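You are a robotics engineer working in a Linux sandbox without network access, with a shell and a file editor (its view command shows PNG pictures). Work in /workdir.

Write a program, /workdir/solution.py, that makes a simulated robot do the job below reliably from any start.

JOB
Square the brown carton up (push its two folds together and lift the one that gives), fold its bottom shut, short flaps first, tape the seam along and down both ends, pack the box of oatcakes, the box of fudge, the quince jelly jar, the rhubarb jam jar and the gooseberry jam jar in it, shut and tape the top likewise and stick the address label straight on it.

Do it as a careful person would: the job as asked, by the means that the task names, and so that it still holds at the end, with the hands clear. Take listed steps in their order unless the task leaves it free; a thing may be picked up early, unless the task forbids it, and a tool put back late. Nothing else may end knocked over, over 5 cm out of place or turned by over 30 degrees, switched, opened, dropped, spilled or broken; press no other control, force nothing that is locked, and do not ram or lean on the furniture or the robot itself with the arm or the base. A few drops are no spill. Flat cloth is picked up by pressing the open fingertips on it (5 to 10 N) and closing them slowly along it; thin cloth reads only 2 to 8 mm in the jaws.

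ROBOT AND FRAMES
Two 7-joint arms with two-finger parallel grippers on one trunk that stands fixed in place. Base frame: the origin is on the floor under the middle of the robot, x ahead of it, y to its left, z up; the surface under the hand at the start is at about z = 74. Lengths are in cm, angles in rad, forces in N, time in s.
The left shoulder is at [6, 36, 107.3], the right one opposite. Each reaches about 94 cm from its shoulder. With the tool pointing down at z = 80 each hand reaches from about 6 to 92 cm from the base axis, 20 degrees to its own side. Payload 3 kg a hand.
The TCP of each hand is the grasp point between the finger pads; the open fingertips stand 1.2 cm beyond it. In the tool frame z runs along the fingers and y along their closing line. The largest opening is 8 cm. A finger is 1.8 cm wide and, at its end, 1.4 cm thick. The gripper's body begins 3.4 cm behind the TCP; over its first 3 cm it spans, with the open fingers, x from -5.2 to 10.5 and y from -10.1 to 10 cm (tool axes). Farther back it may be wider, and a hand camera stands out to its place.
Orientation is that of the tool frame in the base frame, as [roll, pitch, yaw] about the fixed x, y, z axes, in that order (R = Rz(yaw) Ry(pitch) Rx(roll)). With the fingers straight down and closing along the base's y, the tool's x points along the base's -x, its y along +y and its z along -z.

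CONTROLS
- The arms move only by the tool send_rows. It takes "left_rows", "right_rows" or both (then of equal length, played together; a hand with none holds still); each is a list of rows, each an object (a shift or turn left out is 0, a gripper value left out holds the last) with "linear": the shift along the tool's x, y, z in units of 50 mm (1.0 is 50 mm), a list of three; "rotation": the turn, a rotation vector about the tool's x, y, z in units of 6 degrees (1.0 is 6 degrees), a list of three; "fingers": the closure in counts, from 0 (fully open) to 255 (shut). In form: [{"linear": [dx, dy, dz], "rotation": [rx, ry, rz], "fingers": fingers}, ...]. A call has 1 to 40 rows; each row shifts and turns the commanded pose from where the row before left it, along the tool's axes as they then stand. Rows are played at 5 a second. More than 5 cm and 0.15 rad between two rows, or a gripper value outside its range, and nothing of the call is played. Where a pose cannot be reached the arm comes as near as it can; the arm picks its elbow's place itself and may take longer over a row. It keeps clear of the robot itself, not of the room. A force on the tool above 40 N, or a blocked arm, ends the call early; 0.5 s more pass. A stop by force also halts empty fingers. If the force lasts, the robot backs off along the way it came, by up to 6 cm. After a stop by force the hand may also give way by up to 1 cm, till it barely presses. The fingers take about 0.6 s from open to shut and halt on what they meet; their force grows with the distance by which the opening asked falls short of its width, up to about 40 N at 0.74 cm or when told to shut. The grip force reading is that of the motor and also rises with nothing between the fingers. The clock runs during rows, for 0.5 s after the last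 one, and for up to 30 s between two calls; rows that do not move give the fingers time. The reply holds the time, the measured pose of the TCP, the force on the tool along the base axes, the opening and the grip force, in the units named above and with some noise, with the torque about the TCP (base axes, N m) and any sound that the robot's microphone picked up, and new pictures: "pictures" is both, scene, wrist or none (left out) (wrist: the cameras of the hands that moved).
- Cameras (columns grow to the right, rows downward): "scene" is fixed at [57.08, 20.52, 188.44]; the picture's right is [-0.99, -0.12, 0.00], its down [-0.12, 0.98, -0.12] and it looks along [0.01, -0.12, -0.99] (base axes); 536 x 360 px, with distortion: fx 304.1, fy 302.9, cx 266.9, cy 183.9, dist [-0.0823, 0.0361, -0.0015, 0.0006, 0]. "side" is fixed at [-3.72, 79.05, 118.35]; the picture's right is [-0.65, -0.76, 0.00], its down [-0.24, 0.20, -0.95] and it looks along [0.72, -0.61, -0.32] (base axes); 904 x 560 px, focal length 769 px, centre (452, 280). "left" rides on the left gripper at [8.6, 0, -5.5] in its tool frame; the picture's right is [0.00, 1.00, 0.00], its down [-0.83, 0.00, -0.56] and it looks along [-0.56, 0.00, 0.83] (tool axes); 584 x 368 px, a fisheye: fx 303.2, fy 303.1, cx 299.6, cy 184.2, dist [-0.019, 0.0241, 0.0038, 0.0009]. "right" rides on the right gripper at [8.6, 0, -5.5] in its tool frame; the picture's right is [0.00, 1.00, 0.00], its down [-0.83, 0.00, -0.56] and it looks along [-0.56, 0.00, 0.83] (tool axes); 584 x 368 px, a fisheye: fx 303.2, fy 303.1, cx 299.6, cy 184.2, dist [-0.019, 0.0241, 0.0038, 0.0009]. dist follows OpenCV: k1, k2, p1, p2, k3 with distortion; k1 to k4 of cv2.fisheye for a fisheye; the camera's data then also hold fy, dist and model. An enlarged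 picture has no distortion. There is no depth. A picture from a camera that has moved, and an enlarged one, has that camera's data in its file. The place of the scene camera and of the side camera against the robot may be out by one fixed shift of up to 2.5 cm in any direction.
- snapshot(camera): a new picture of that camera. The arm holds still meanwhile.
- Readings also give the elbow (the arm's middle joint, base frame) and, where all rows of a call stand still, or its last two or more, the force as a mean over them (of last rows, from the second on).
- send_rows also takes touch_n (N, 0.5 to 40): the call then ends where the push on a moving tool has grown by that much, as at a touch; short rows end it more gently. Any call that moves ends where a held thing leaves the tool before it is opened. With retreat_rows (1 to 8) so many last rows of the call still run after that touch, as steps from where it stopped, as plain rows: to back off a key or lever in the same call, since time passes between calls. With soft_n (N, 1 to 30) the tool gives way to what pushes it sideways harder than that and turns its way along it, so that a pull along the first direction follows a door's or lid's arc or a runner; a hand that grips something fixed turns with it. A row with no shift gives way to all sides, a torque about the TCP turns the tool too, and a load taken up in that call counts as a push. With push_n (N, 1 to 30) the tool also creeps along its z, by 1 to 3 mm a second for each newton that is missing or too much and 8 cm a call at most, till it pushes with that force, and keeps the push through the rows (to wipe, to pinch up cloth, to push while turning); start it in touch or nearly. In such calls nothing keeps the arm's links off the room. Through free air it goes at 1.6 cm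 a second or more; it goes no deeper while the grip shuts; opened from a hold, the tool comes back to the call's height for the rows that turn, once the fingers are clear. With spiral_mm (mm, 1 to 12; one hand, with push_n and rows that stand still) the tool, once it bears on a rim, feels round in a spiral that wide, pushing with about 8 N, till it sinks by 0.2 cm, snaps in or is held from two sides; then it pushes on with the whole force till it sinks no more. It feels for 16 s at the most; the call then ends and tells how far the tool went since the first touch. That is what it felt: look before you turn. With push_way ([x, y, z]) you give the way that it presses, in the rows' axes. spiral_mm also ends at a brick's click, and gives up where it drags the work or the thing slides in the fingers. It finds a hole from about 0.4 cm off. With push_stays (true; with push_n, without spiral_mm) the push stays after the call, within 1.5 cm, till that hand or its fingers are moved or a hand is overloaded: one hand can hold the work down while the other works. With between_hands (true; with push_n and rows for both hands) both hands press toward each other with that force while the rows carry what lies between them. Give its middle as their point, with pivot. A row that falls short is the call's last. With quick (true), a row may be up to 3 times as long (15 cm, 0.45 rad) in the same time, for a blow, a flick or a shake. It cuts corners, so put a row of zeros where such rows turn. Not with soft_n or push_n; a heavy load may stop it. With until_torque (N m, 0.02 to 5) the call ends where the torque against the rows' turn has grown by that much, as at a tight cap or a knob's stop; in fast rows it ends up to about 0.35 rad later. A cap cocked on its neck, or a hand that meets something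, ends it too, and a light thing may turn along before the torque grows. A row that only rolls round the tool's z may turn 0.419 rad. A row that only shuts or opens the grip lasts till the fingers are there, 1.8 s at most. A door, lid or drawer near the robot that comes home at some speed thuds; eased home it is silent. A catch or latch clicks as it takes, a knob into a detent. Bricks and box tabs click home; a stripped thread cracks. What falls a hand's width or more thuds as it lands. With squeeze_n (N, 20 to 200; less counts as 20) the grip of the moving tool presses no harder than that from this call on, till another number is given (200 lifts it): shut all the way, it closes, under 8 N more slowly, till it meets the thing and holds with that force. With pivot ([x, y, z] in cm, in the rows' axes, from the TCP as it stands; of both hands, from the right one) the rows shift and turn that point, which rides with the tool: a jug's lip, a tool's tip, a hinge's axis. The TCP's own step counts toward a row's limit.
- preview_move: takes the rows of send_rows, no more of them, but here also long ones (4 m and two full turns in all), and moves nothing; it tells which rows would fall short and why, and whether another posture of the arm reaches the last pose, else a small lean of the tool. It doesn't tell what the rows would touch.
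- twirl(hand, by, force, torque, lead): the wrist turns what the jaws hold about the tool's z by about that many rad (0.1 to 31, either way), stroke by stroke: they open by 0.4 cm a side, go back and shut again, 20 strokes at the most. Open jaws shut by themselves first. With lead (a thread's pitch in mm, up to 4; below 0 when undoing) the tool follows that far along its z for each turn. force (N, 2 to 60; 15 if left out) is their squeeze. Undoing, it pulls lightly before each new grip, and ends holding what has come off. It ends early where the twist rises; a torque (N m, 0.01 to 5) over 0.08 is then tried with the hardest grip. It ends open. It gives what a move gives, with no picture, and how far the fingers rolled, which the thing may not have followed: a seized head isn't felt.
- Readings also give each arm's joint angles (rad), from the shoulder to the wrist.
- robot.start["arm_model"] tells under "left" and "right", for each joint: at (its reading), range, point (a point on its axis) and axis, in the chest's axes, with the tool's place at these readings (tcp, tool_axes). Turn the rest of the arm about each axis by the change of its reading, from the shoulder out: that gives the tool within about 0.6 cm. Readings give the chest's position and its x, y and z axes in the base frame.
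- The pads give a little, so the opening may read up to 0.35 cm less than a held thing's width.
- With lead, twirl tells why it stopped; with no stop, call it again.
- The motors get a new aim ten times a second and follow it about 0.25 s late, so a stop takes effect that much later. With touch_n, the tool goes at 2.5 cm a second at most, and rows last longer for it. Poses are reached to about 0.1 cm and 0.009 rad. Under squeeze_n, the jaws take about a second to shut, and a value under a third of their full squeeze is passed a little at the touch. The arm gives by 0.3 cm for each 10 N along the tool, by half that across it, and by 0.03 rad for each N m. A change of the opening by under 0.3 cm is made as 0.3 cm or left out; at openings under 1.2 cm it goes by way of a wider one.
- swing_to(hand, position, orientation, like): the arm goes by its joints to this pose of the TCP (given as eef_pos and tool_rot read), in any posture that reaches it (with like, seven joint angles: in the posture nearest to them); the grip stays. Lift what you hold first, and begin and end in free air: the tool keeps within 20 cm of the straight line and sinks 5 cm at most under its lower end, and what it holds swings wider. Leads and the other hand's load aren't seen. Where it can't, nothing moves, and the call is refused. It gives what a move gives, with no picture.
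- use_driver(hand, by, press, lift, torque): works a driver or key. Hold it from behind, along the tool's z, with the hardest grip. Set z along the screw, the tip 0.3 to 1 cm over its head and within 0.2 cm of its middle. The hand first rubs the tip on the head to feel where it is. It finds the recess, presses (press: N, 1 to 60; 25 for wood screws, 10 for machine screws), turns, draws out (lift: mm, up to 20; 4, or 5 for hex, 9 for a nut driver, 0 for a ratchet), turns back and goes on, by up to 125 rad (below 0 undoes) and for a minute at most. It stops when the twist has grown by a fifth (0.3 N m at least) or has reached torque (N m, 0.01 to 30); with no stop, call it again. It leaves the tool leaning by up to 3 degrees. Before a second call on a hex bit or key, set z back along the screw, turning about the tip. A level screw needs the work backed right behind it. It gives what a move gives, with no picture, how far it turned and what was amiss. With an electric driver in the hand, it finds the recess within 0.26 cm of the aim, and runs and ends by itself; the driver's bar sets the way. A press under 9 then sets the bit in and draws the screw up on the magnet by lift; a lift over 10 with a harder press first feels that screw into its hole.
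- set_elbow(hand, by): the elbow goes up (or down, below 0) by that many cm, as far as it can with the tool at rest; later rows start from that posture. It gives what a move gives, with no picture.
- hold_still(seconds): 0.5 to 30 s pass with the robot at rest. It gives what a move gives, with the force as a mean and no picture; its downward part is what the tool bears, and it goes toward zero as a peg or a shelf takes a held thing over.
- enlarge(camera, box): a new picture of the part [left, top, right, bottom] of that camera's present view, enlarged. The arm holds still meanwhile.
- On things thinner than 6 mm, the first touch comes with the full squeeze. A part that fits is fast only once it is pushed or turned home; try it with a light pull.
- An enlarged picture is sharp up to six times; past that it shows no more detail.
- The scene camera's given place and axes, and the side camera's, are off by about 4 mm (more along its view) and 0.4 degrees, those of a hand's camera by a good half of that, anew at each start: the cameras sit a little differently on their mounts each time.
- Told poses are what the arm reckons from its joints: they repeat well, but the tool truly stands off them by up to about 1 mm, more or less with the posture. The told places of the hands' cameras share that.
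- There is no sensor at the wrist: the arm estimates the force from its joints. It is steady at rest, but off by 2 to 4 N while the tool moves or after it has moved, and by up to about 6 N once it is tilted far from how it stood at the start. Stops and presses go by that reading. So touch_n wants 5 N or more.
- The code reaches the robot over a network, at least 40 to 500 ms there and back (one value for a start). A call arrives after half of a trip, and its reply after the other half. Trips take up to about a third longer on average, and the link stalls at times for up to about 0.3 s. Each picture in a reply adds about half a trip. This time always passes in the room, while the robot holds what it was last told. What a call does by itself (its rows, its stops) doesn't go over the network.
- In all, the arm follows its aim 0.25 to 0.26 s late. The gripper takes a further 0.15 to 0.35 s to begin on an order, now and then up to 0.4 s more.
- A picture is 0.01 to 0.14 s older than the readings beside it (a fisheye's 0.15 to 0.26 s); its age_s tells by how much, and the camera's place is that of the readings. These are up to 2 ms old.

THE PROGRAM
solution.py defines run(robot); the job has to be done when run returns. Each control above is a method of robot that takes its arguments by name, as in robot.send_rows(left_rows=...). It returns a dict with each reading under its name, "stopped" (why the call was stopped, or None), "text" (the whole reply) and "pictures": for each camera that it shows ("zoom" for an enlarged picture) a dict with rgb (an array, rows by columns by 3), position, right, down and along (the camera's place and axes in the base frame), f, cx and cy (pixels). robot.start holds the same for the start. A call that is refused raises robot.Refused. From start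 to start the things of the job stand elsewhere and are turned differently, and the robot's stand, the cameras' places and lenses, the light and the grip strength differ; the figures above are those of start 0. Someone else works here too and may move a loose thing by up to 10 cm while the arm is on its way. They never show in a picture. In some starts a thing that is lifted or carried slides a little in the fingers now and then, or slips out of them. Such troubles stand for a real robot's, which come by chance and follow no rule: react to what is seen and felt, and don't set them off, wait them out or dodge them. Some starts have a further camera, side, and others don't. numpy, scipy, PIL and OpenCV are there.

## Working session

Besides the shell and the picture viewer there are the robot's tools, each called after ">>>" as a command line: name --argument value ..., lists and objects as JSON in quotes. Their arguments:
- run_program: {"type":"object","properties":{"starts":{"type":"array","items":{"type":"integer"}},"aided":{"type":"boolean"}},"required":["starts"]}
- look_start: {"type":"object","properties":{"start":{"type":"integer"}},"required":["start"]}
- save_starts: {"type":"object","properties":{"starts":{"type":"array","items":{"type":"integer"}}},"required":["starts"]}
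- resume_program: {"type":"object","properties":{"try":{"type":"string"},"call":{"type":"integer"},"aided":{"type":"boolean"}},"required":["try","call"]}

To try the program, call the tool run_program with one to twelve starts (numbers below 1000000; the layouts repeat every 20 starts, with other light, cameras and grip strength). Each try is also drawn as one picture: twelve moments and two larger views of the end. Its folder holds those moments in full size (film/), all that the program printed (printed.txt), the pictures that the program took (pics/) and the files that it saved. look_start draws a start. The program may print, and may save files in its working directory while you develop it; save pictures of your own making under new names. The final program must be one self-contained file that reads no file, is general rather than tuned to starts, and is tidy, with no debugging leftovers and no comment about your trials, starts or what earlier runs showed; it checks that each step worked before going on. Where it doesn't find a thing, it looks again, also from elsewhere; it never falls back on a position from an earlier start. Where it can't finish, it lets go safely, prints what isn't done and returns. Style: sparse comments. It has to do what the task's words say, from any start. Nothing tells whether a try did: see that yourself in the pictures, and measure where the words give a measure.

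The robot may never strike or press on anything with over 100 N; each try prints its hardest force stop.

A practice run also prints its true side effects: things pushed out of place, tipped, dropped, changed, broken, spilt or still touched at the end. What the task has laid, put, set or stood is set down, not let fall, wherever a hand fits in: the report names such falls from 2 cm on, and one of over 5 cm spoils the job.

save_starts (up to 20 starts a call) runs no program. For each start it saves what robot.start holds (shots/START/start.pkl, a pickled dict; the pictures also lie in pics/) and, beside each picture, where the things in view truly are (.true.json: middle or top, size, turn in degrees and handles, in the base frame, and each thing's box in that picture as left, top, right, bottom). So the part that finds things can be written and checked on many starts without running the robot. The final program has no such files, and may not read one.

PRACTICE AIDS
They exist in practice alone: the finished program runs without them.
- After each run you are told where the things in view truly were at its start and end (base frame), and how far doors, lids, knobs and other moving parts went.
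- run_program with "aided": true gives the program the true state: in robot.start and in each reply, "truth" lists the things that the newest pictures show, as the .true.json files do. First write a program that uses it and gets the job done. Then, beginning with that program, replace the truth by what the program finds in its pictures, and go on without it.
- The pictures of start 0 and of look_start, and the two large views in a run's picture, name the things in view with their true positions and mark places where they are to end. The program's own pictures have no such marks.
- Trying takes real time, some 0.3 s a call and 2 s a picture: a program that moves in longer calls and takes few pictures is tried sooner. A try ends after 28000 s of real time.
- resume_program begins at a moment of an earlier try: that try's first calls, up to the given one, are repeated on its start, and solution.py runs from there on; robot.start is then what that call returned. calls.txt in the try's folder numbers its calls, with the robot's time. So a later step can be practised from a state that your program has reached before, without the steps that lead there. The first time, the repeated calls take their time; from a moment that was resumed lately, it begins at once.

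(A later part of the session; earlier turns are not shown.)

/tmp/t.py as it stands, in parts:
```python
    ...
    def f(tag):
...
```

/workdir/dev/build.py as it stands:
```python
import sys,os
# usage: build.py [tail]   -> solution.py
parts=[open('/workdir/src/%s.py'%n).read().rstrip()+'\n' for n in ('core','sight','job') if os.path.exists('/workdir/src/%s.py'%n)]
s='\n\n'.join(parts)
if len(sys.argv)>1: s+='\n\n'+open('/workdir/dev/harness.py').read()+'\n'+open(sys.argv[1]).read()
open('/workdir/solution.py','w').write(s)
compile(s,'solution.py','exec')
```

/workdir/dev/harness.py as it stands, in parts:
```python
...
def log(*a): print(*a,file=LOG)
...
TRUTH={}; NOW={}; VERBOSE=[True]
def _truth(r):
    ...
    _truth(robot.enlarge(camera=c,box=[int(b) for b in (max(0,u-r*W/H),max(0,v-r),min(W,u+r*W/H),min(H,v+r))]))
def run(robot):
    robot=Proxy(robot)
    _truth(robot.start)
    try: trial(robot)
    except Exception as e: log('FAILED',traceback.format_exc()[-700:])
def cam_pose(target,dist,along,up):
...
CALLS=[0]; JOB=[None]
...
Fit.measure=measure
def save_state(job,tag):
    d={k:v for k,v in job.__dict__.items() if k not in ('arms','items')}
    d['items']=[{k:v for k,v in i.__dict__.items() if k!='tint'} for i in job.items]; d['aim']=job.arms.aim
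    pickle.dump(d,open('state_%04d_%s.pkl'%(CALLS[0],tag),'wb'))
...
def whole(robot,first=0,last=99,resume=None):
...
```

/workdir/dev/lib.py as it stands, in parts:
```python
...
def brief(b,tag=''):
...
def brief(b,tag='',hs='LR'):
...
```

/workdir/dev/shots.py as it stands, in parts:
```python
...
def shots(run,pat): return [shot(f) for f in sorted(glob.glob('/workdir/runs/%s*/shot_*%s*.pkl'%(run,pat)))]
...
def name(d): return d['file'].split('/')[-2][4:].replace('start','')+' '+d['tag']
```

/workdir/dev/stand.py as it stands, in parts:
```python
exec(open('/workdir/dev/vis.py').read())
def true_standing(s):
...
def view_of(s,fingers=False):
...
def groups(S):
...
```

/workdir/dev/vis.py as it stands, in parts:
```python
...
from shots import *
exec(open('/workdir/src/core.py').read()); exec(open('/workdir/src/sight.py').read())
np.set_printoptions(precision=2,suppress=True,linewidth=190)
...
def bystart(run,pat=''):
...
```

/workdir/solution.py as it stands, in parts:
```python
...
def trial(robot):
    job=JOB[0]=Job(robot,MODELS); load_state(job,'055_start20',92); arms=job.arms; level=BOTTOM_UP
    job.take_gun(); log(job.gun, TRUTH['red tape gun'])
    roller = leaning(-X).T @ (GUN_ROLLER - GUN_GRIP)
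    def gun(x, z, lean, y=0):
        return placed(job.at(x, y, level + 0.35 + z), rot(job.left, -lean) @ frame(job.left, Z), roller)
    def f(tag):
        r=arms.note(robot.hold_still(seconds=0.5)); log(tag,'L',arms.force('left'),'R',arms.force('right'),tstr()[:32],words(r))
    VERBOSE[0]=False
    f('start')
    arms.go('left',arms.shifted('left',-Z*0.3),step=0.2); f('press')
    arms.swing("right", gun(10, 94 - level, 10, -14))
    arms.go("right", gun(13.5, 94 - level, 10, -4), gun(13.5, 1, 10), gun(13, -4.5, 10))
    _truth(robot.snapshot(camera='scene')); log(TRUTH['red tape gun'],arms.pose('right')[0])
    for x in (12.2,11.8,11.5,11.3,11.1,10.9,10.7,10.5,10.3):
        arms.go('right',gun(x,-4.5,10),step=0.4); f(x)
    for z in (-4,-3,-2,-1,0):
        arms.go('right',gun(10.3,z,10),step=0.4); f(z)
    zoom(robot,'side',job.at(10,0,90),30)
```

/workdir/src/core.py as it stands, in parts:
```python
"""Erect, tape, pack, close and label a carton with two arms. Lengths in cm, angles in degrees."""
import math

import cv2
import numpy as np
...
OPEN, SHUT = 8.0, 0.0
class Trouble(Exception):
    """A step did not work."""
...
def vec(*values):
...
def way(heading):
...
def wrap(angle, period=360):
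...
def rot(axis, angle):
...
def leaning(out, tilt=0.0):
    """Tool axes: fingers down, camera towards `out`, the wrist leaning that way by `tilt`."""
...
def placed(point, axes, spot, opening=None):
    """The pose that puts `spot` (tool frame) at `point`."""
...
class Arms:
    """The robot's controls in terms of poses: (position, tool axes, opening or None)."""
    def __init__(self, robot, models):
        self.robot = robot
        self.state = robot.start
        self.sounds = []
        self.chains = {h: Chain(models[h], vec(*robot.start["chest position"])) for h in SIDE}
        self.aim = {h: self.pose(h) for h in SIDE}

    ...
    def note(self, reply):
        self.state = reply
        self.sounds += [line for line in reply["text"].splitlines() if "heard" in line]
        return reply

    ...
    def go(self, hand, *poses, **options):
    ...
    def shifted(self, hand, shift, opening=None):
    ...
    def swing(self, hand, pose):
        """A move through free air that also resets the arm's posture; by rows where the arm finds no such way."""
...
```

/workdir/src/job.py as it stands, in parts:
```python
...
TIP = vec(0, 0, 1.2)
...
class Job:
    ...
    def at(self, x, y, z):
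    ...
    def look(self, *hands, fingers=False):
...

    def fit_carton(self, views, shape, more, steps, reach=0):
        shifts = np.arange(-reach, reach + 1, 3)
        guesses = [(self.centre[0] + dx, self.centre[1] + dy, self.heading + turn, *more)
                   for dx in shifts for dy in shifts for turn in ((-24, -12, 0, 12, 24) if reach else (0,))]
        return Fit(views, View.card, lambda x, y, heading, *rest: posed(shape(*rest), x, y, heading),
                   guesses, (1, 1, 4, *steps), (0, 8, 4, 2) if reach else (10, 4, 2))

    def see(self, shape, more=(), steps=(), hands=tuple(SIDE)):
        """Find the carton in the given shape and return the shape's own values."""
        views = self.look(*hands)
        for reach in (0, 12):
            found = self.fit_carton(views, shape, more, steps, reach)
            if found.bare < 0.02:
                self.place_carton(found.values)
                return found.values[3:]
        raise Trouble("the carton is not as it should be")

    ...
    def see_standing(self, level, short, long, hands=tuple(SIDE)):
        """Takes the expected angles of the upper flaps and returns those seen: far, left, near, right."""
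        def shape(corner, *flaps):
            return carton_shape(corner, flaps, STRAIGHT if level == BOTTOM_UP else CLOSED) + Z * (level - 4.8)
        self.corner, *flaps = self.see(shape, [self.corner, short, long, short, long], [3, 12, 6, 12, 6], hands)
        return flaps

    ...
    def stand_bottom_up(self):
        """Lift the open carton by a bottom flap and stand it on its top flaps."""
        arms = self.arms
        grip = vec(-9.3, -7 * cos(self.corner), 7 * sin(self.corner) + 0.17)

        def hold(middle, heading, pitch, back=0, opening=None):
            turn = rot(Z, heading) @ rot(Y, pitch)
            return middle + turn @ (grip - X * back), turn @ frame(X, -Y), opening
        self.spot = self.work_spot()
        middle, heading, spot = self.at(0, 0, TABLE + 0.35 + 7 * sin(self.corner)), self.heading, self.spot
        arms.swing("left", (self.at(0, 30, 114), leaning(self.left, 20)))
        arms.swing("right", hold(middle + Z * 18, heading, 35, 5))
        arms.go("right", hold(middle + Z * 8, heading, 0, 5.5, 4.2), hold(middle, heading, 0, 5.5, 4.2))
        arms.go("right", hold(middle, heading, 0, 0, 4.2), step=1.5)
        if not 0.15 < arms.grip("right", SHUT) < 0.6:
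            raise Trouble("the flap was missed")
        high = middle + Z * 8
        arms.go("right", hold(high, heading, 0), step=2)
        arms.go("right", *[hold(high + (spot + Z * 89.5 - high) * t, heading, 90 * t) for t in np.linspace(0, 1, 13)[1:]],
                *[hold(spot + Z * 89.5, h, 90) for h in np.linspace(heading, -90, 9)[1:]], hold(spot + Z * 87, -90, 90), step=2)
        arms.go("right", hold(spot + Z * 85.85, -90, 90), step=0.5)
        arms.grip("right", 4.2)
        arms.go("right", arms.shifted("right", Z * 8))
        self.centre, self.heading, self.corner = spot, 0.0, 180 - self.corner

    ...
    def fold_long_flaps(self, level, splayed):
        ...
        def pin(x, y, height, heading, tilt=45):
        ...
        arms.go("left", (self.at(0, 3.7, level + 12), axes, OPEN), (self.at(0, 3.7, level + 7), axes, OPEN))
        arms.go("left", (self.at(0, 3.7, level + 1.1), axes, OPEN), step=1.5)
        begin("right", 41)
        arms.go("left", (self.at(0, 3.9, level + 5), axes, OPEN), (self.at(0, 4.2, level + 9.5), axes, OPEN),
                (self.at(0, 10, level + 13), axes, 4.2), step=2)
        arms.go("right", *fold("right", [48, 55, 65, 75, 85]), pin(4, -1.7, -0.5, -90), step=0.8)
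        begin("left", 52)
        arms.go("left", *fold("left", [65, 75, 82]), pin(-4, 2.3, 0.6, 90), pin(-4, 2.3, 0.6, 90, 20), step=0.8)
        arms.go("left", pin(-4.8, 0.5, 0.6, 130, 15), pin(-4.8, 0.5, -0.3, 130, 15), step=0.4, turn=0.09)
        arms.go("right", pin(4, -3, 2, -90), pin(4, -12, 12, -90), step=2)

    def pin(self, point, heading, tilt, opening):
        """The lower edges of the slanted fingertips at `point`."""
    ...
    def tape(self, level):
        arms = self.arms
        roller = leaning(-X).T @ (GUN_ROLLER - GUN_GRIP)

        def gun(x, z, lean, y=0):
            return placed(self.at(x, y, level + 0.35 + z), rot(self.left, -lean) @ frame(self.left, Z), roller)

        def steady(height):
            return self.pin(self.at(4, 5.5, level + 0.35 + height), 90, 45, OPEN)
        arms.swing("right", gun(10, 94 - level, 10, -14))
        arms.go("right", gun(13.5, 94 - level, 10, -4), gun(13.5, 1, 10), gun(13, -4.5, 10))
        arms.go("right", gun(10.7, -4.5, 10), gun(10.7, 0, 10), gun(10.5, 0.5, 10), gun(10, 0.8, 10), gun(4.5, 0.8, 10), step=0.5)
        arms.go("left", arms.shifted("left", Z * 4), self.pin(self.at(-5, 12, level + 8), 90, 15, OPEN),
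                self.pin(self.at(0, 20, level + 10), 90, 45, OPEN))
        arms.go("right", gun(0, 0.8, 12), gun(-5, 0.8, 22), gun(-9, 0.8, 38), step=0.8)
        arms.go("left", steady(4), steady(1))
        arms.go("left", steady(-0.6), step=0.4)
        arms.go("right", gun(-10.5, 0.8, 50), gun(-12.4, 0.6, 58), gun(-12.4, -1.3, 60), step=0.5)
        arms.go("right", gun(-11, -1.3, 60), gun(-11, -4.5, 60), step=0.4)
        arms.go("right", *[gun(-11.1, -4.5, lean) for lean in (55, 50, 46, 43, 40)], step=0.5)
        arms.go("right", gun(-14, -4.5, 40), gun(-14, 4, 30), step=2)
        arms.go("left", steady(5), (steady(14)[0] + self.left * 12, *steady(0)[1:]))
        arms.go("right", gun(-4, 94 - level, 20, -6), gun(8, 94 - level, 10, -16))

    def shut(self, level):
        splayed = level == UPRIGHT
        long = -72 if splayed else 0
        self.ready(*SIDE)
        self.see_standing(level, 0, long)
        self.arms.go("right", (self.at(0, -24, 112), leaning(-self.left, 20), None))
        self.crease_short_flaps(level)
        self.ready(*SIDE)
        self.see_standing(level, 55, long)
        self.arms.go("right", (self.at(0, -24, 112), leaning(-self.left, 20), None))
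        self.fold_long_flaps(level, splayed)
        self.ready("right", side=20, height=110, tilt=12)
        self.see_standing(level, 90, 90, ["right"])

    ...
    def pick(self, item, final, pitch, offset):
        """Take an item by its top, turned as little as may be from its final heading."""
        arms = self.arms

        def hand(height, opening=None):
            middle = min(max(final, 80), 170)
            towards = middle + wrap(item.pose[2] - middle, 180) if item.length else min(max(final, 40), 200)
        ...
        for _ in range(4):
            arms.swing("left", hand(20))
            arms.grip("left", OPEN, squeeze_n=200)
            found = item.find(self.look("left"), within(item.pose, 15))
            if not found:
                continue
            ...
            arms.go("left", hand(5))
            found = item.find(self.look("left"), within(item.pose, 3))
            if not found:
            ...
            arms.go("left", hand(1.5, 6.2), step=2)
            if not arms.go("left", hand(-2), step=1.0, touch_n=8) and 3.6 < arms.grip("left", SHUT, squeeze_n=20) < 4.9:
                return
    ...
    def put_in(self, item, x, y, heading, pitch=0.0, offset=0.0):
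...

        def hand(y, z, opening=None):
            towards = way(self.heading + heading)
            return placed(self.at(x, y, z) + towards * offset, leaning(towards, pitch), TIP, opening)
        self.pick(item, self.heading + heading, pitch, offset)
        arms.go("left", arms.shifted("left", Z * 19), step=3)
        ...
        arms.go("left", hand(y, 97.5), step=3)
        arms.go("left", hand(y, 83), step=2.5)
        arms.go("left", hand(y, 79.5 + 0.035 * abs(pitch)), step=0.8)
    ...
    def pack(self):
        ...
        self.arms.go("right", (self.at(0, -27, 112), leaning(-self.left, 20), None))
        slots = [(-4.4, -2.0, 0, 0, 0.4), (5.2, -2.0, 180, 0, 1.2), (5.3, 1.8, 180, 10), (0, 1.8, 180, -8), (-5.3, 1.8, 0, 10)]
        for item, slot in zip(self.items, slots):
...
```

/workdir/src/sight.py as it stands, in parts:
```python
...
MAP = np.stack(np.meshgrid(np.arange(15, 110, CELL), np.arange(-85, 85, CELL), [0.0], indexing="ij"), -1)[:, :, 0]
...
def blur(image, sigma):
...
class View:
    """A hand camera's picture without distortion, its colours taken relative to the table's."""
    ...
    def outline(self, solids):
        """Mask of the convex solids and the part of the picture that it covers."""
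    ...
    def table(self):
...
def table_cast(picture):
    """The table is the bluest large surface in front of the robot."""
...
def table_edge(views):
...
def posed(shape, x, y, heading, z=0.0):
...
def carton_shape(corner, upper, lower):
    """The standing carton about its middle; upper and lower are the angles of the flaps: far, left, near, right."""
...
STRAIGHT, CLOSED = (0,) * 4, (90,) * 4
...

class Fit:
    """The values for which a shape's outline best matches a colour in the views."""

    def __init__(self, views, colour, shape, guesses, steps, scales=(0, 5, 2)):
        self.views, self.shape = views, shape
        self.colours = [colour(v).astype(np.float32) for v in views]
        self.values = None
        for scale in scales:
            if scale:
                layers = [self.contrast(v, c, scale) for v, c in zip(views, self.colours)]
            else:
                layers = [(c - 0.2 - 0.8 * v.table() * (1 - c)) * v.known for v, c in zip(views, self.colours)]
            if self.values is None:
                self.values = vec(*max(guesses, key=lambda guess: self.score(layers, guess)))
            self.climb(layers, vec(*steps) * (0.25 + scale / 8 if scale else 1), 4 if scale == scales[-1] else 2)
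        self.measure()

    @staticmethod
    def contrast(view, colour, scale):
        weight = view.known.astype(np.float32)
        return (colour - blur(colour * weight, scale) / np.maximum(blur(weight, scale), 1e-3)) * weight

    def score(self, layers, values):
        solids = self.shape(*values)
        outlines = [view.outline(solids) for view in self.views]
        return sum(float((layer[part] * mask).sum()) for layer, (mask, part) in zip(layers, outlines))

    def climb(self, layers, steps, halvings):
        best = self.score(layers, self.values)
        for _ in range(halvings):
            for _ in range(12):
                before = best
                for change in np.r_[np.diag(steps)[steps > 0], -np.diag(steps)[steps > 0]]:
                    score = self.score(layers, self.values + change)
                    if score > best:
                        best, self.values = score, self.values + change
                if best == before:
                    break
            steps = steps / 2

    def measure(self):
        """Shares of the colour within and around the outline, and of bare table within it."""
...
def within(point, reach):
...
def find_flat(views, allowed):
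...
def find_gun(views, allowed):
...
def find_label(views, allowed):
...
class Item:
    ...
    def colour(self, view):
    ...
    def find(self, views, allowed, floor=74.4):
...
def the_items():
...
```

```bash
cd /workdir; python3 - <<'E'
s=open('/workdir/src/sight.py').read()
i=s.index("class Fit:"); j=s.index("    def measure(self):")
s=s[:i]+'''class Fit:
    """The values for which a shape's outline best matches a colour in the views."""

    def __init__(self, views, colour, shape, guesses, spreads, scales=(0, 5, 2), stiff=0.0):
        self.views, self.shape = views, shape
        self.colours = [colour(v).astype(np.float32) for v in views]
        self.values, spreads = None, vec(*spreads)
        self.random = np.random.default_rng(0)
        for scale in scales:
            if scale:
                layers = [self.contrast(v, c, scale) for v, c in zip(views, self.colours)]
            else:
                layers = [(c - 0.2 - 0.8 * v.table() * (1 - c)) * v.known for v, c in zip(views, self.colours)]
            if self.values is None:
                self.values = first = vec(*max(guesses, key=lambda guess: self.score(layers, guess)))

            def merit(values):
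                return self.score(layers, values) - (scale or 10) * np.sum(stiff * np.abs(values - first))
            self.climb(merit, np.diag(spreads * (scale or 10) / 10)[spreads > 0])
        self.measure()

    @staticmethod
    def contrast(view, colour, scale):
        weight = view.known.astype(np.float32)
        return (colour - blur(colour * weight, scale) / np.maximum(blur(weight, scale), 1e-3)) * weight

    def score(self, layers, values):
        solids = self.shape(*values)
        outlines = [view.outline(solids) for view in self.views]
        return sum(float((layer[part] * mask).sum()) for layer, (mask, part) in zip(layers, outlines))

    def climb(self, merit, basis):
        """An evolution strategy: the cloud of trial values moves to its best members and takes their shape."""
        size, best = len(basis), (merit(self.values), self.values)
        middle, spread = np.zeros(size), np.eye(size)
        for _ in range(4 + size):
            trials = self.random.multivariate_normal(middle, spread, 8 + 4 * size)
            merits = np.array([merit(self.values + t @ basis) for t in trials])
            elite = trials[np.argsort(-merits)[:2 + size]]
            best = max(best, (merits.max(), self.values + elite[0] @ basis), key=lambda pair: pair[0])
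            spread = 0.4 * spread + 0.6 * (elite - middle).T @ (elite - middle) / len(elite)
            middle = elite.mean(0)
        last = self.values + middle @ basis
        self.values = last if merit(last) >= best[0] else best[1]

'''+s[j:]
open('/workdir/src/sight.py','w').write(s)
E
cat > /tmp/e.py <<'E'
exec(open('/workdir/dev/stand.py').read())
S=[s for p in ('shut','seal','pack','put_in') for s in shots('055',p)]
S.sort(key=lambda s:s['file'])
for g in groups(S):
    s=g[-1]; T,level=true_standing(s); V=[view_of(x) for x in g]
    A=s['all']; nm=['left','front','right','back'] if level>85 else ['right','front','left','back']
    fl=vec(*[A.get('brown carton %s %s flap'%(n,'bottom' if level>85 else 'top'),{}).get('now',0) for n in nm])
    def shape(x,y,h,corner,*flaps): return posed(carton_shape(corner,flaps,STRAIGHT if level>85 else CLOSED)+Z*(level-4.8),x,y,h)
    out=[]
    for k in (0.03,0.2):
        t0=time.time(); f=Fit(V,View.card,shape,[(*(T+(0.8,-0.8,3,1)),*(fl+(3,-3,-3,3)))],(1,1,4,4,12,8,12,8),(10,5,2),k*vec(0,0,0,5,1,1,1,1)); out.append(f.values-(*T,*fl))
    print(name(s),len(g),np.round(fl),out[0][:4],np.round(out[0][4:]),out[1][:4],np.round(out[1][4:]),'%.1f'%(time.time()-t0))
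E
python3 /tmp/e.py
```

```text
20 0065_shut 2 [ 0.  0. -0.  0.] [-0.08 -0.2   0.07 -0.8 ] [ 0. -2. -0.  1.] [-0.11 -0.16 -0.18 -0.65] [ 0. -2.  0.  2.] 0.6
20 0077_shut 2 [51. -0. 52. -2.] [-0.1  -0.14  0.23 -0.18] [ 4. -2.  2.  1.] [-0.13 -0.14  0.22 -0.16] [ 3. -2. -1.  1.] 0.6
20 0092_shut 1 [90. 90. 90. 90.] [-0.28  0.12 -0.46  1.31] [ 3.  1. -6. 13.] [-0.26  0.11 -0.45  1.17] [ 2. -2. -3.  4.] 0.4
20 0121_seal 2 [88. 52. 88. 52.] [-0.   -0.2  -0.23 -0.34] [-1. -0.  0.  4.] [-0.  -0.2 -0.2 -0.2] [ 1. -1. -0.  3.] 0.6
22 0057_shut 2 [ 0.  0.  0. -1.] [ 0.16 -0.08 -0.5  -0.35] [ 1. -4. -0.  3.] [ 0.14 -0.13 -0.15 -0.52] [ 0. -5. -1.  4.] 0.6
22 0069_shut 2 [51.  0. 52. -2.] [ 0.06 -0.06 -0.61  0.65] [ 1. -2.  9.  0.] [ 0.02 -0.04 -0.94  1.05] [ 2. -2. -1.  1.] 0.6
22 0084_shut 1 [90. 88. 90. 89.] [ 0.    0.32 -0.65  1.24] [  8.   5. -17.   2.] [ 0.01  0.35 -0.85  1.05] [  5.  -2. -16.   4.] 0.4
22 0113_seal 2 [90. 90. 90. 90.] [ 0.22 -0.   -0.96 -1.24] [16.  8.  8.  8.] [ 0.18 -0.04 -1.81 -1.27] [ 2. -3.  1. -4.] 0.6
22 0147_pack 2 [ -0. -70.   0. -70.] [-0.   -0.07 -0.22  0.28] [ 1. -0.  2. -2.] [ 0.02 -0.16 -0.42  0.25] [ 1. -1.  1. -0.] 0.6
22 0164_put_in 1 [ -0. -70.   0. -70.] [ 0.16  0.1  -0.54 -0.06] [ 1.  1.  0. -1.] [ 0.16  0.06 -0.81  0.43] [1. 2. 0. 0.] 0.4
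22 0185_put_in 1 [ -0. -70.   0. -70.] [ 0.14  0.13 -0.89  0.05] [ 0.  3.  0. -0.] [ 0.16  0.15 -1.2   0.67] [ 1.  0. -1. -1.] 0.4
22 0206_put_in 1 [ -2. -70.   0. -70.] [ 0.07  0.14 -1.12  0.59] [ 0.  4.  1. -1.] [ 0.09  0.1  -1.    0.63] [ 0.  5.  0. -1.] 0.4
23 0056_shut 2 [ 0.  0. -0. -0.] [-0.16 -0.01 -0.11 -0.14] [-0. -2.  3. -0.] [-0.15 -0.   -0.21 -0.01] [-0. -0.  2.  1.] 0.6
```

```bash
cd /workdir; python3 - <<'E'
def sub(s,a,b):
    assert a in s, a
    return s.replace(a,b)
s=open('src/core.py').read()
s=sub(s,"import math\n","import math\nfrom collections import Counter\n")
s=sub(s,"self.sounds = []","self.heard = Counter()")
s=sub(s,"""        self.sounds += [line for line in reply["text"].splitlines() if "heard" in line]
""","""        for line in reply["text"].splitlines():
            if line.startswith("heard:"):
                self.heard.update(line[6:].replace(",", " ").split())
""")
open('src/core.py','w').write(s)
s=open('src/job.py').read()
s=sub(s,"""    def fit_carton(self, views, shape, more, steps, reach=0):""","""    def fit_carton(self, views, shape, more, spreads, reach=0):""")
s=sub(s,"""guesses, (1, 1, 4, *steps), (0, 8, 4, 2) if reach else (10, 4, 2))""","""guesses, (1, 1, 4, *spreads), (0, 10, 5, 2) if reach else (10, 5, 2),
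                   vec(0, 0, 0, *[2 / s ** 1.3 for s in spreads]))""")
s=sub(s,"def see(self, shape, more=(), steps=(), hands","def see(self, shape, more=(), spreads=(), hands")
s=sub(s,"self.fit_carton(views, shape, more, steps, reach)","self.fit_carton(views, shape, more, spreads, reach)")
s=sub(s,"[3, 12, 6, 12, 6]","[4, 12, 8, 12, 8]")
s=sub(s,"self.centre, self.heading, self.corner = spot, 0.0, 180 - self.corner","self.centre, self.heading = spot, 0.0")
s=sub(s,"pin(-4.8, 0.5, -0.3, 130, 15), step=0.4, turn=0.09)","pin(-4.8, 0.5, -0.3, 130, 15), step=0.4, turn=0.09)\n        arms.go(\"left\", pin(-4.8, 0.5, -0.7, 130, 15), step=0.2)")
i=s.index('        arms.swing("right", gun(10, 94 - level, 10, -14))'); j=s.index("    def shut(self, level):")
s=s[:i]+'''
        def unroll(stations, inward, give):
            """The tape rips off the roll where the roller presses enough; until it does, press further."""
            nonlocal due, gaps
            for x, z, lean in stations:
                due += 1
                first = give
                while True:
                    arms.go("right", gun(*(vec(x + shift, z) + inward * give), lean), step=0.6)
                    if arms.heard["rip"] >= due:
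                        break
                    if give > 1.4:
                        due, gaps, give = due - 1, gaps + 1, first - 0.25
                        break
                    give += 0.3
                if give != first:
                    give += 0.25
            return give
        arms.heard.clear()
        due = gaps = shift = 0
        arms.swing("right", gun(10, 94 - level, 10, -14))
        arms.go("right", gun(13.5, 94 - level, 10, -4), gun(13.5, 1, 10), gun(13.2, -4.4, 10))
        shift = 0.6 - unroll([(11.5, z, 10) for z in (-4.4, -3, -1)], vec(-1, 0), -0.9)
        if not arms.heard["rip"]:
            raise Trouble("the tape did not stick")
        arms.go("right", gun(10.9 + shift, 0, 10), gun(10.7 + shift, 0.6, 10), step=0.5)
        give = unroll([(x, 0.8, 10) for x in (8.75, 6.25, 3.75)], vec(0, -1), 0)
        arms.go("left", arms.shifted("left", Z * 4), self.pin(self.at(-5, 12, level + 8), 90, 15, OPEN),
                self.pin(self.at(0, 20, level + 10), 90, 45, OPEN))
        give = unroll([(1.25, 0.8, 11), (-1.25, 0.8, 14), (-3.75, 0.8, 19), (-6.25, 0.8, 27), (-8.75, 0.8, 37)], vec(0, -1), give)
        arms.go("left", steady(4), steady(1))
        arms.go("left", steady(-0.8), step=0.4)
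        shift = 0
        arms.go("right", gun(-10.5, 0.8 - give, 50), gun(-12.4, 0.6, 58), gun(-12.6, -1.2, 60), step=0.5)
        wall = unroll([(-11.5, z, 60) for z in (-1.2, -3, -4.5)], vec(1, 0), -0.3) - 11.6
        for lean in (52, 46, 42, 38, 34, 30):
            arms.go("right", gun(wall, -4.5, lean), step=0.5)
            if arms.heard["snap"]:
                break
        arms.go("right", gun(-14, -4.5, lean), gun(-14, 4, 30), step=2)
        arms.go("left", steady(5), (steady(14)[0] + self.left * 12, *steady(0)[1:]))
        arms.go("right", gun(-4, 94 - level, 20, -6), gun(8, 94 - level, 10, -16))
        print("tape", due, gaps, arms.heard)

'''+s[j:]
s=sub(s,'found = item.find(self.look("left"), within(item.pose, 15))','found = item.find(self.look("left", fingers=True), within(item.pose, 15))')
s=sub(s,'found = item.find(self.look("left"), within(item.pose, 3))','found = item.find(self.look("left", fingers=True), within(item.pose, 3))')
s=sub(s,'arms.go("left", hand(-2), step=1.0, touch_n=8)','arms.go("left", hand(-min(item.height - 4.35, 1.45)), step=1.0, touch_n=8)')
s=sub(s,"""        def hand(y, z, opening=None):
            towards = way(self.heading + heading)
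            return placed(self.at(x, y, z) + towards * offset, leaning(towards, pitch), TIP, opening)""","""        def hand(y, z, opening=None):
            towards = way(self.heading + heading)
            inward = np.interp(z, [85, 87], [0, max(abs(x) + (item.length or 0) / 2 - 8.6, 0)])
            return placed(self.at(x, y, z) + towards * (offset + inward), leaning(towards, pitch), TIP, opening)""")
s=sub(s,'arms.go("left", hand(y, 83), step=2.5)','arms.go("left", hand(y, 87), hand(y, 85), hand(y, 83), step=2.5)')
s=sub(s,"[(-4.4, -2.0, 0, 0, 0.4), (5.2, -2.0, 180, 0, 1.2), (5.3, 1.8, 180, 10), (0, 1.8, 180, -8), (-5.3, 1.8, 0, 10)]",
 "[(-4.7, -2.0, 0, 0, 1.3), (5.2, -2.0, 180, 0, 1.8), (5.6, 1.8, 180, 17), (0, 1.8, 180, -15), (-5.6, 1.8, 0, 17)]")
open('src/job.py','w').write(s)
h=open('dev/harness.py').read()
h=sub(h,"def save_state(job,tag):","""TRAIL=[]; STEP=[0]; _rows=Arms.rows
def rows_logged(self,*a):
    rows,trail=_rows(self,*a); j=JOB[0]
    f=[x.name for x in traceback.extract_stack()[:-1] if x.name not in ('move','go','grip','swing','<lambda>','both')][-1]
    if j: TRAIL.append((STEP[0],f,j.centre,j.heading,trail))
    return rows,trail
Arms.rows=rows_logged
def items_now(): return {k.split()[-1 if 'box' in k else 0][:4]:(*v['centre'],v['yaw'],v['tilt']) for k,v in NOW.items() if 'box of' in k or ' jar' in k}
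_put=Job.put_in
def put_logged(self,item,*a):
    _put(self,item,*a)
    if TRUTH:
        _truth(self.arms.robot._r.snapshot(camera='scene')); CALLS[0]+=1
        log('PUT',item.name,{k:(*np.round(rot(Z,-self.heading)@(vec(*v[:3])-self.centre),1).tolist(),round(wrap(v[3]-self.heading,90)),v[4]) for k,v in items_now().items() if abs(v[1]-self.centre[1])<12})
Job.put_in=put_logged
def save_state(job,tag):
    pickle.dump(TRAIL,open('trail.pkl','wb'))""")
h=sub(h,"        step()\n","        STEP[0]=k; step()\n")
h=sub(h,"def run(robot):","print=log\ndef run(robot):")
h=sub(h,"log('FAILED',traceback.format_exc()[-700:])","log('FAILED',repr(e)[:200],[(x.name,x.lineno) for x in traceback.extract_tb(e.__traceback__)][2:])")
open('dev/harness.py','w').write(h)
E
cat > /tmp/t.py <<'E'
def trial(robot): whole(robot)
E
cp /tmp/t.py dev/whole.py; python3 dev/build.py dev/whole.py
cat > dev/brief.sh <<'E'
#!/bin/bash
# usage: brief.sh RUN [pattern]
for d in /workdir/runs/$1*; do echo "--- $(basename $d)"; grep -E "${2:-^PUT|^tape|=== END|spot|stopped in|REFUSED|FAILED|thud|left the tool|^not done}" $d/log.txt | grep -v "changed by as much" | cut -c1-${3:-210}; done
E
chmod +x dev/brief.sh
cat > /tmp/v.py <<'E'
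exec(open('/workdir/dev/vis.py').read())
D=bystart('054','survey')
for st,S in sorted(D.items()):
    S=S[-2:]; V=[View(s['pic'],table_cast(s['pic'])) for s in S]; A=S[-1]['all']; t0=time.time()
    on=(MAP[...,0]>table_edge(V))&(MAP[...,0]<100)
    f=find_flat(V,on); left=MAP[...,1]>f.values[1]
    g=find_gun(V[1:],on&~left); l=find_label(V[1:],on&~left)
    t=A['red tape gun']; tl=A['address label']
    print(st,f.values,g and g.values-(t['centre'][0]+3.7,t['centre'][1]+1,t['yaw']),l and l.values-(*tl['centre'][:2],tl['yaw']+90),[ (x:=i.find(V[:1],on&left)) and np.round(np.linalg.norm(x.values[:2]-A[i.name]['centre'][:2]),1).item() for i in the_items()],'%.1f'%(time.time()-t0))
E
python3 /tmp/v.py
```

```text
20 [63.91  4.31  7.27] [ 0.35 -0.08  0.18] [ 0.13 -0.25 -0.12] [0.8, 1.0, 0.2, 0.5, 0.5] 0.7
21 [45.96  5.14 -1.67] [ 0.44 -0.48 -0.58] [ 0.29 -0.43  0.17] [0.7, 0.7, 0.7, 0.8, 0.7] 0.7
22 [51.29  6.78  3.11] [ 0.26 -0.32 -0.81] [-0.07 -0.38 -0.53] [0.6, 0.5, 0.4, 0.9, 0.5] 0.7
23 [ 63.41  -4.43 -24.05] [ 0.47  0.02 -0.45] [ 0.22  0.04 -0.32] [None, 0.3, None, 0.7, None] 0.7
24 [ 62.57  10.03 -17.16] [ 0.59  0.04 -0.37] [ 0.39 -0.1  -0.33] [None, 2.7, None, None, None] 0.7Traceback (most recent call last):
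  File "/tmp/v.py", line 8, in <module>
    t=A['red tape gun']; tl=A['address label']
      ~^^^^^^^^^^^^^^^^
KeyError: 'red tape gun'
```

```bash
cd /workdir; ls runs/054_start23/shot* | xargs -n1 basename | tr '\n' ' '; python3 - <<'E'
exec(open('/workdir/dev/vis.py').read())
for s in shots('054_start23','survey'): print(s['cam'],s['pic']['position'])
E
grep -n "survey" -B3 -A8 runs/054_start23/solution.py | tail -40
```

```text
shot_000_survey_left.pkl shot_001_survey_right.pkl shot_002_flat_left.pkl shot_003_flat_right.pkl shot_004_near_left.pkl shot_005_near_right.pkl shot_006_close_left.pkl shot_007_close_right.pkl left [ 32.64  24.1  124.9 ]
right [ 32.56 -23.87 124.92]
569-        for c in cs: keep(tag,c,robot.snapshot(camera=c))
570-    a.move({h:[a.shifted(h,Z*8-X*2)] for h in SIDE})
571-    for h in ('right','left'): a.swing(h,(vec(40,24*SIDE[h],118),leaning(-X,-10)))
572:    snap('survey','left','right')
573-    t=TRUTH['brown carton']; j.heading=t['yaw']+90; j.centre=vec(*t['centre'][:2],0)-j.left*7
574-    a.move({h:[(j.at(-4,14*SIDE[h],108),leaning(j.out(h),-10),None)] for h in SIDE})
575-    a.move({h:[(j.at(0,11*SIDE[h],96),leaning(j.out(h),-12),None)] for h in SIDE})
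576-    snap('flat','left','right')
577-    a.move({h:[a.shifted(h,Z*8)] for h in SIDE})
578-    g,hd=j.see_gun(); lab=TRUTH['address label']
579-    tr=np.mean([TRUTH[n]['centre'] for n in ITEMS],0)
580-    a.move({'left':[(tr*vec(1,1,0)+Z*102,leaning(way(150)),None)],'right':[(g+rot(Z,hd)@GUN_GRIP+Z*24,leaning(-way(hd)),None)]})
```

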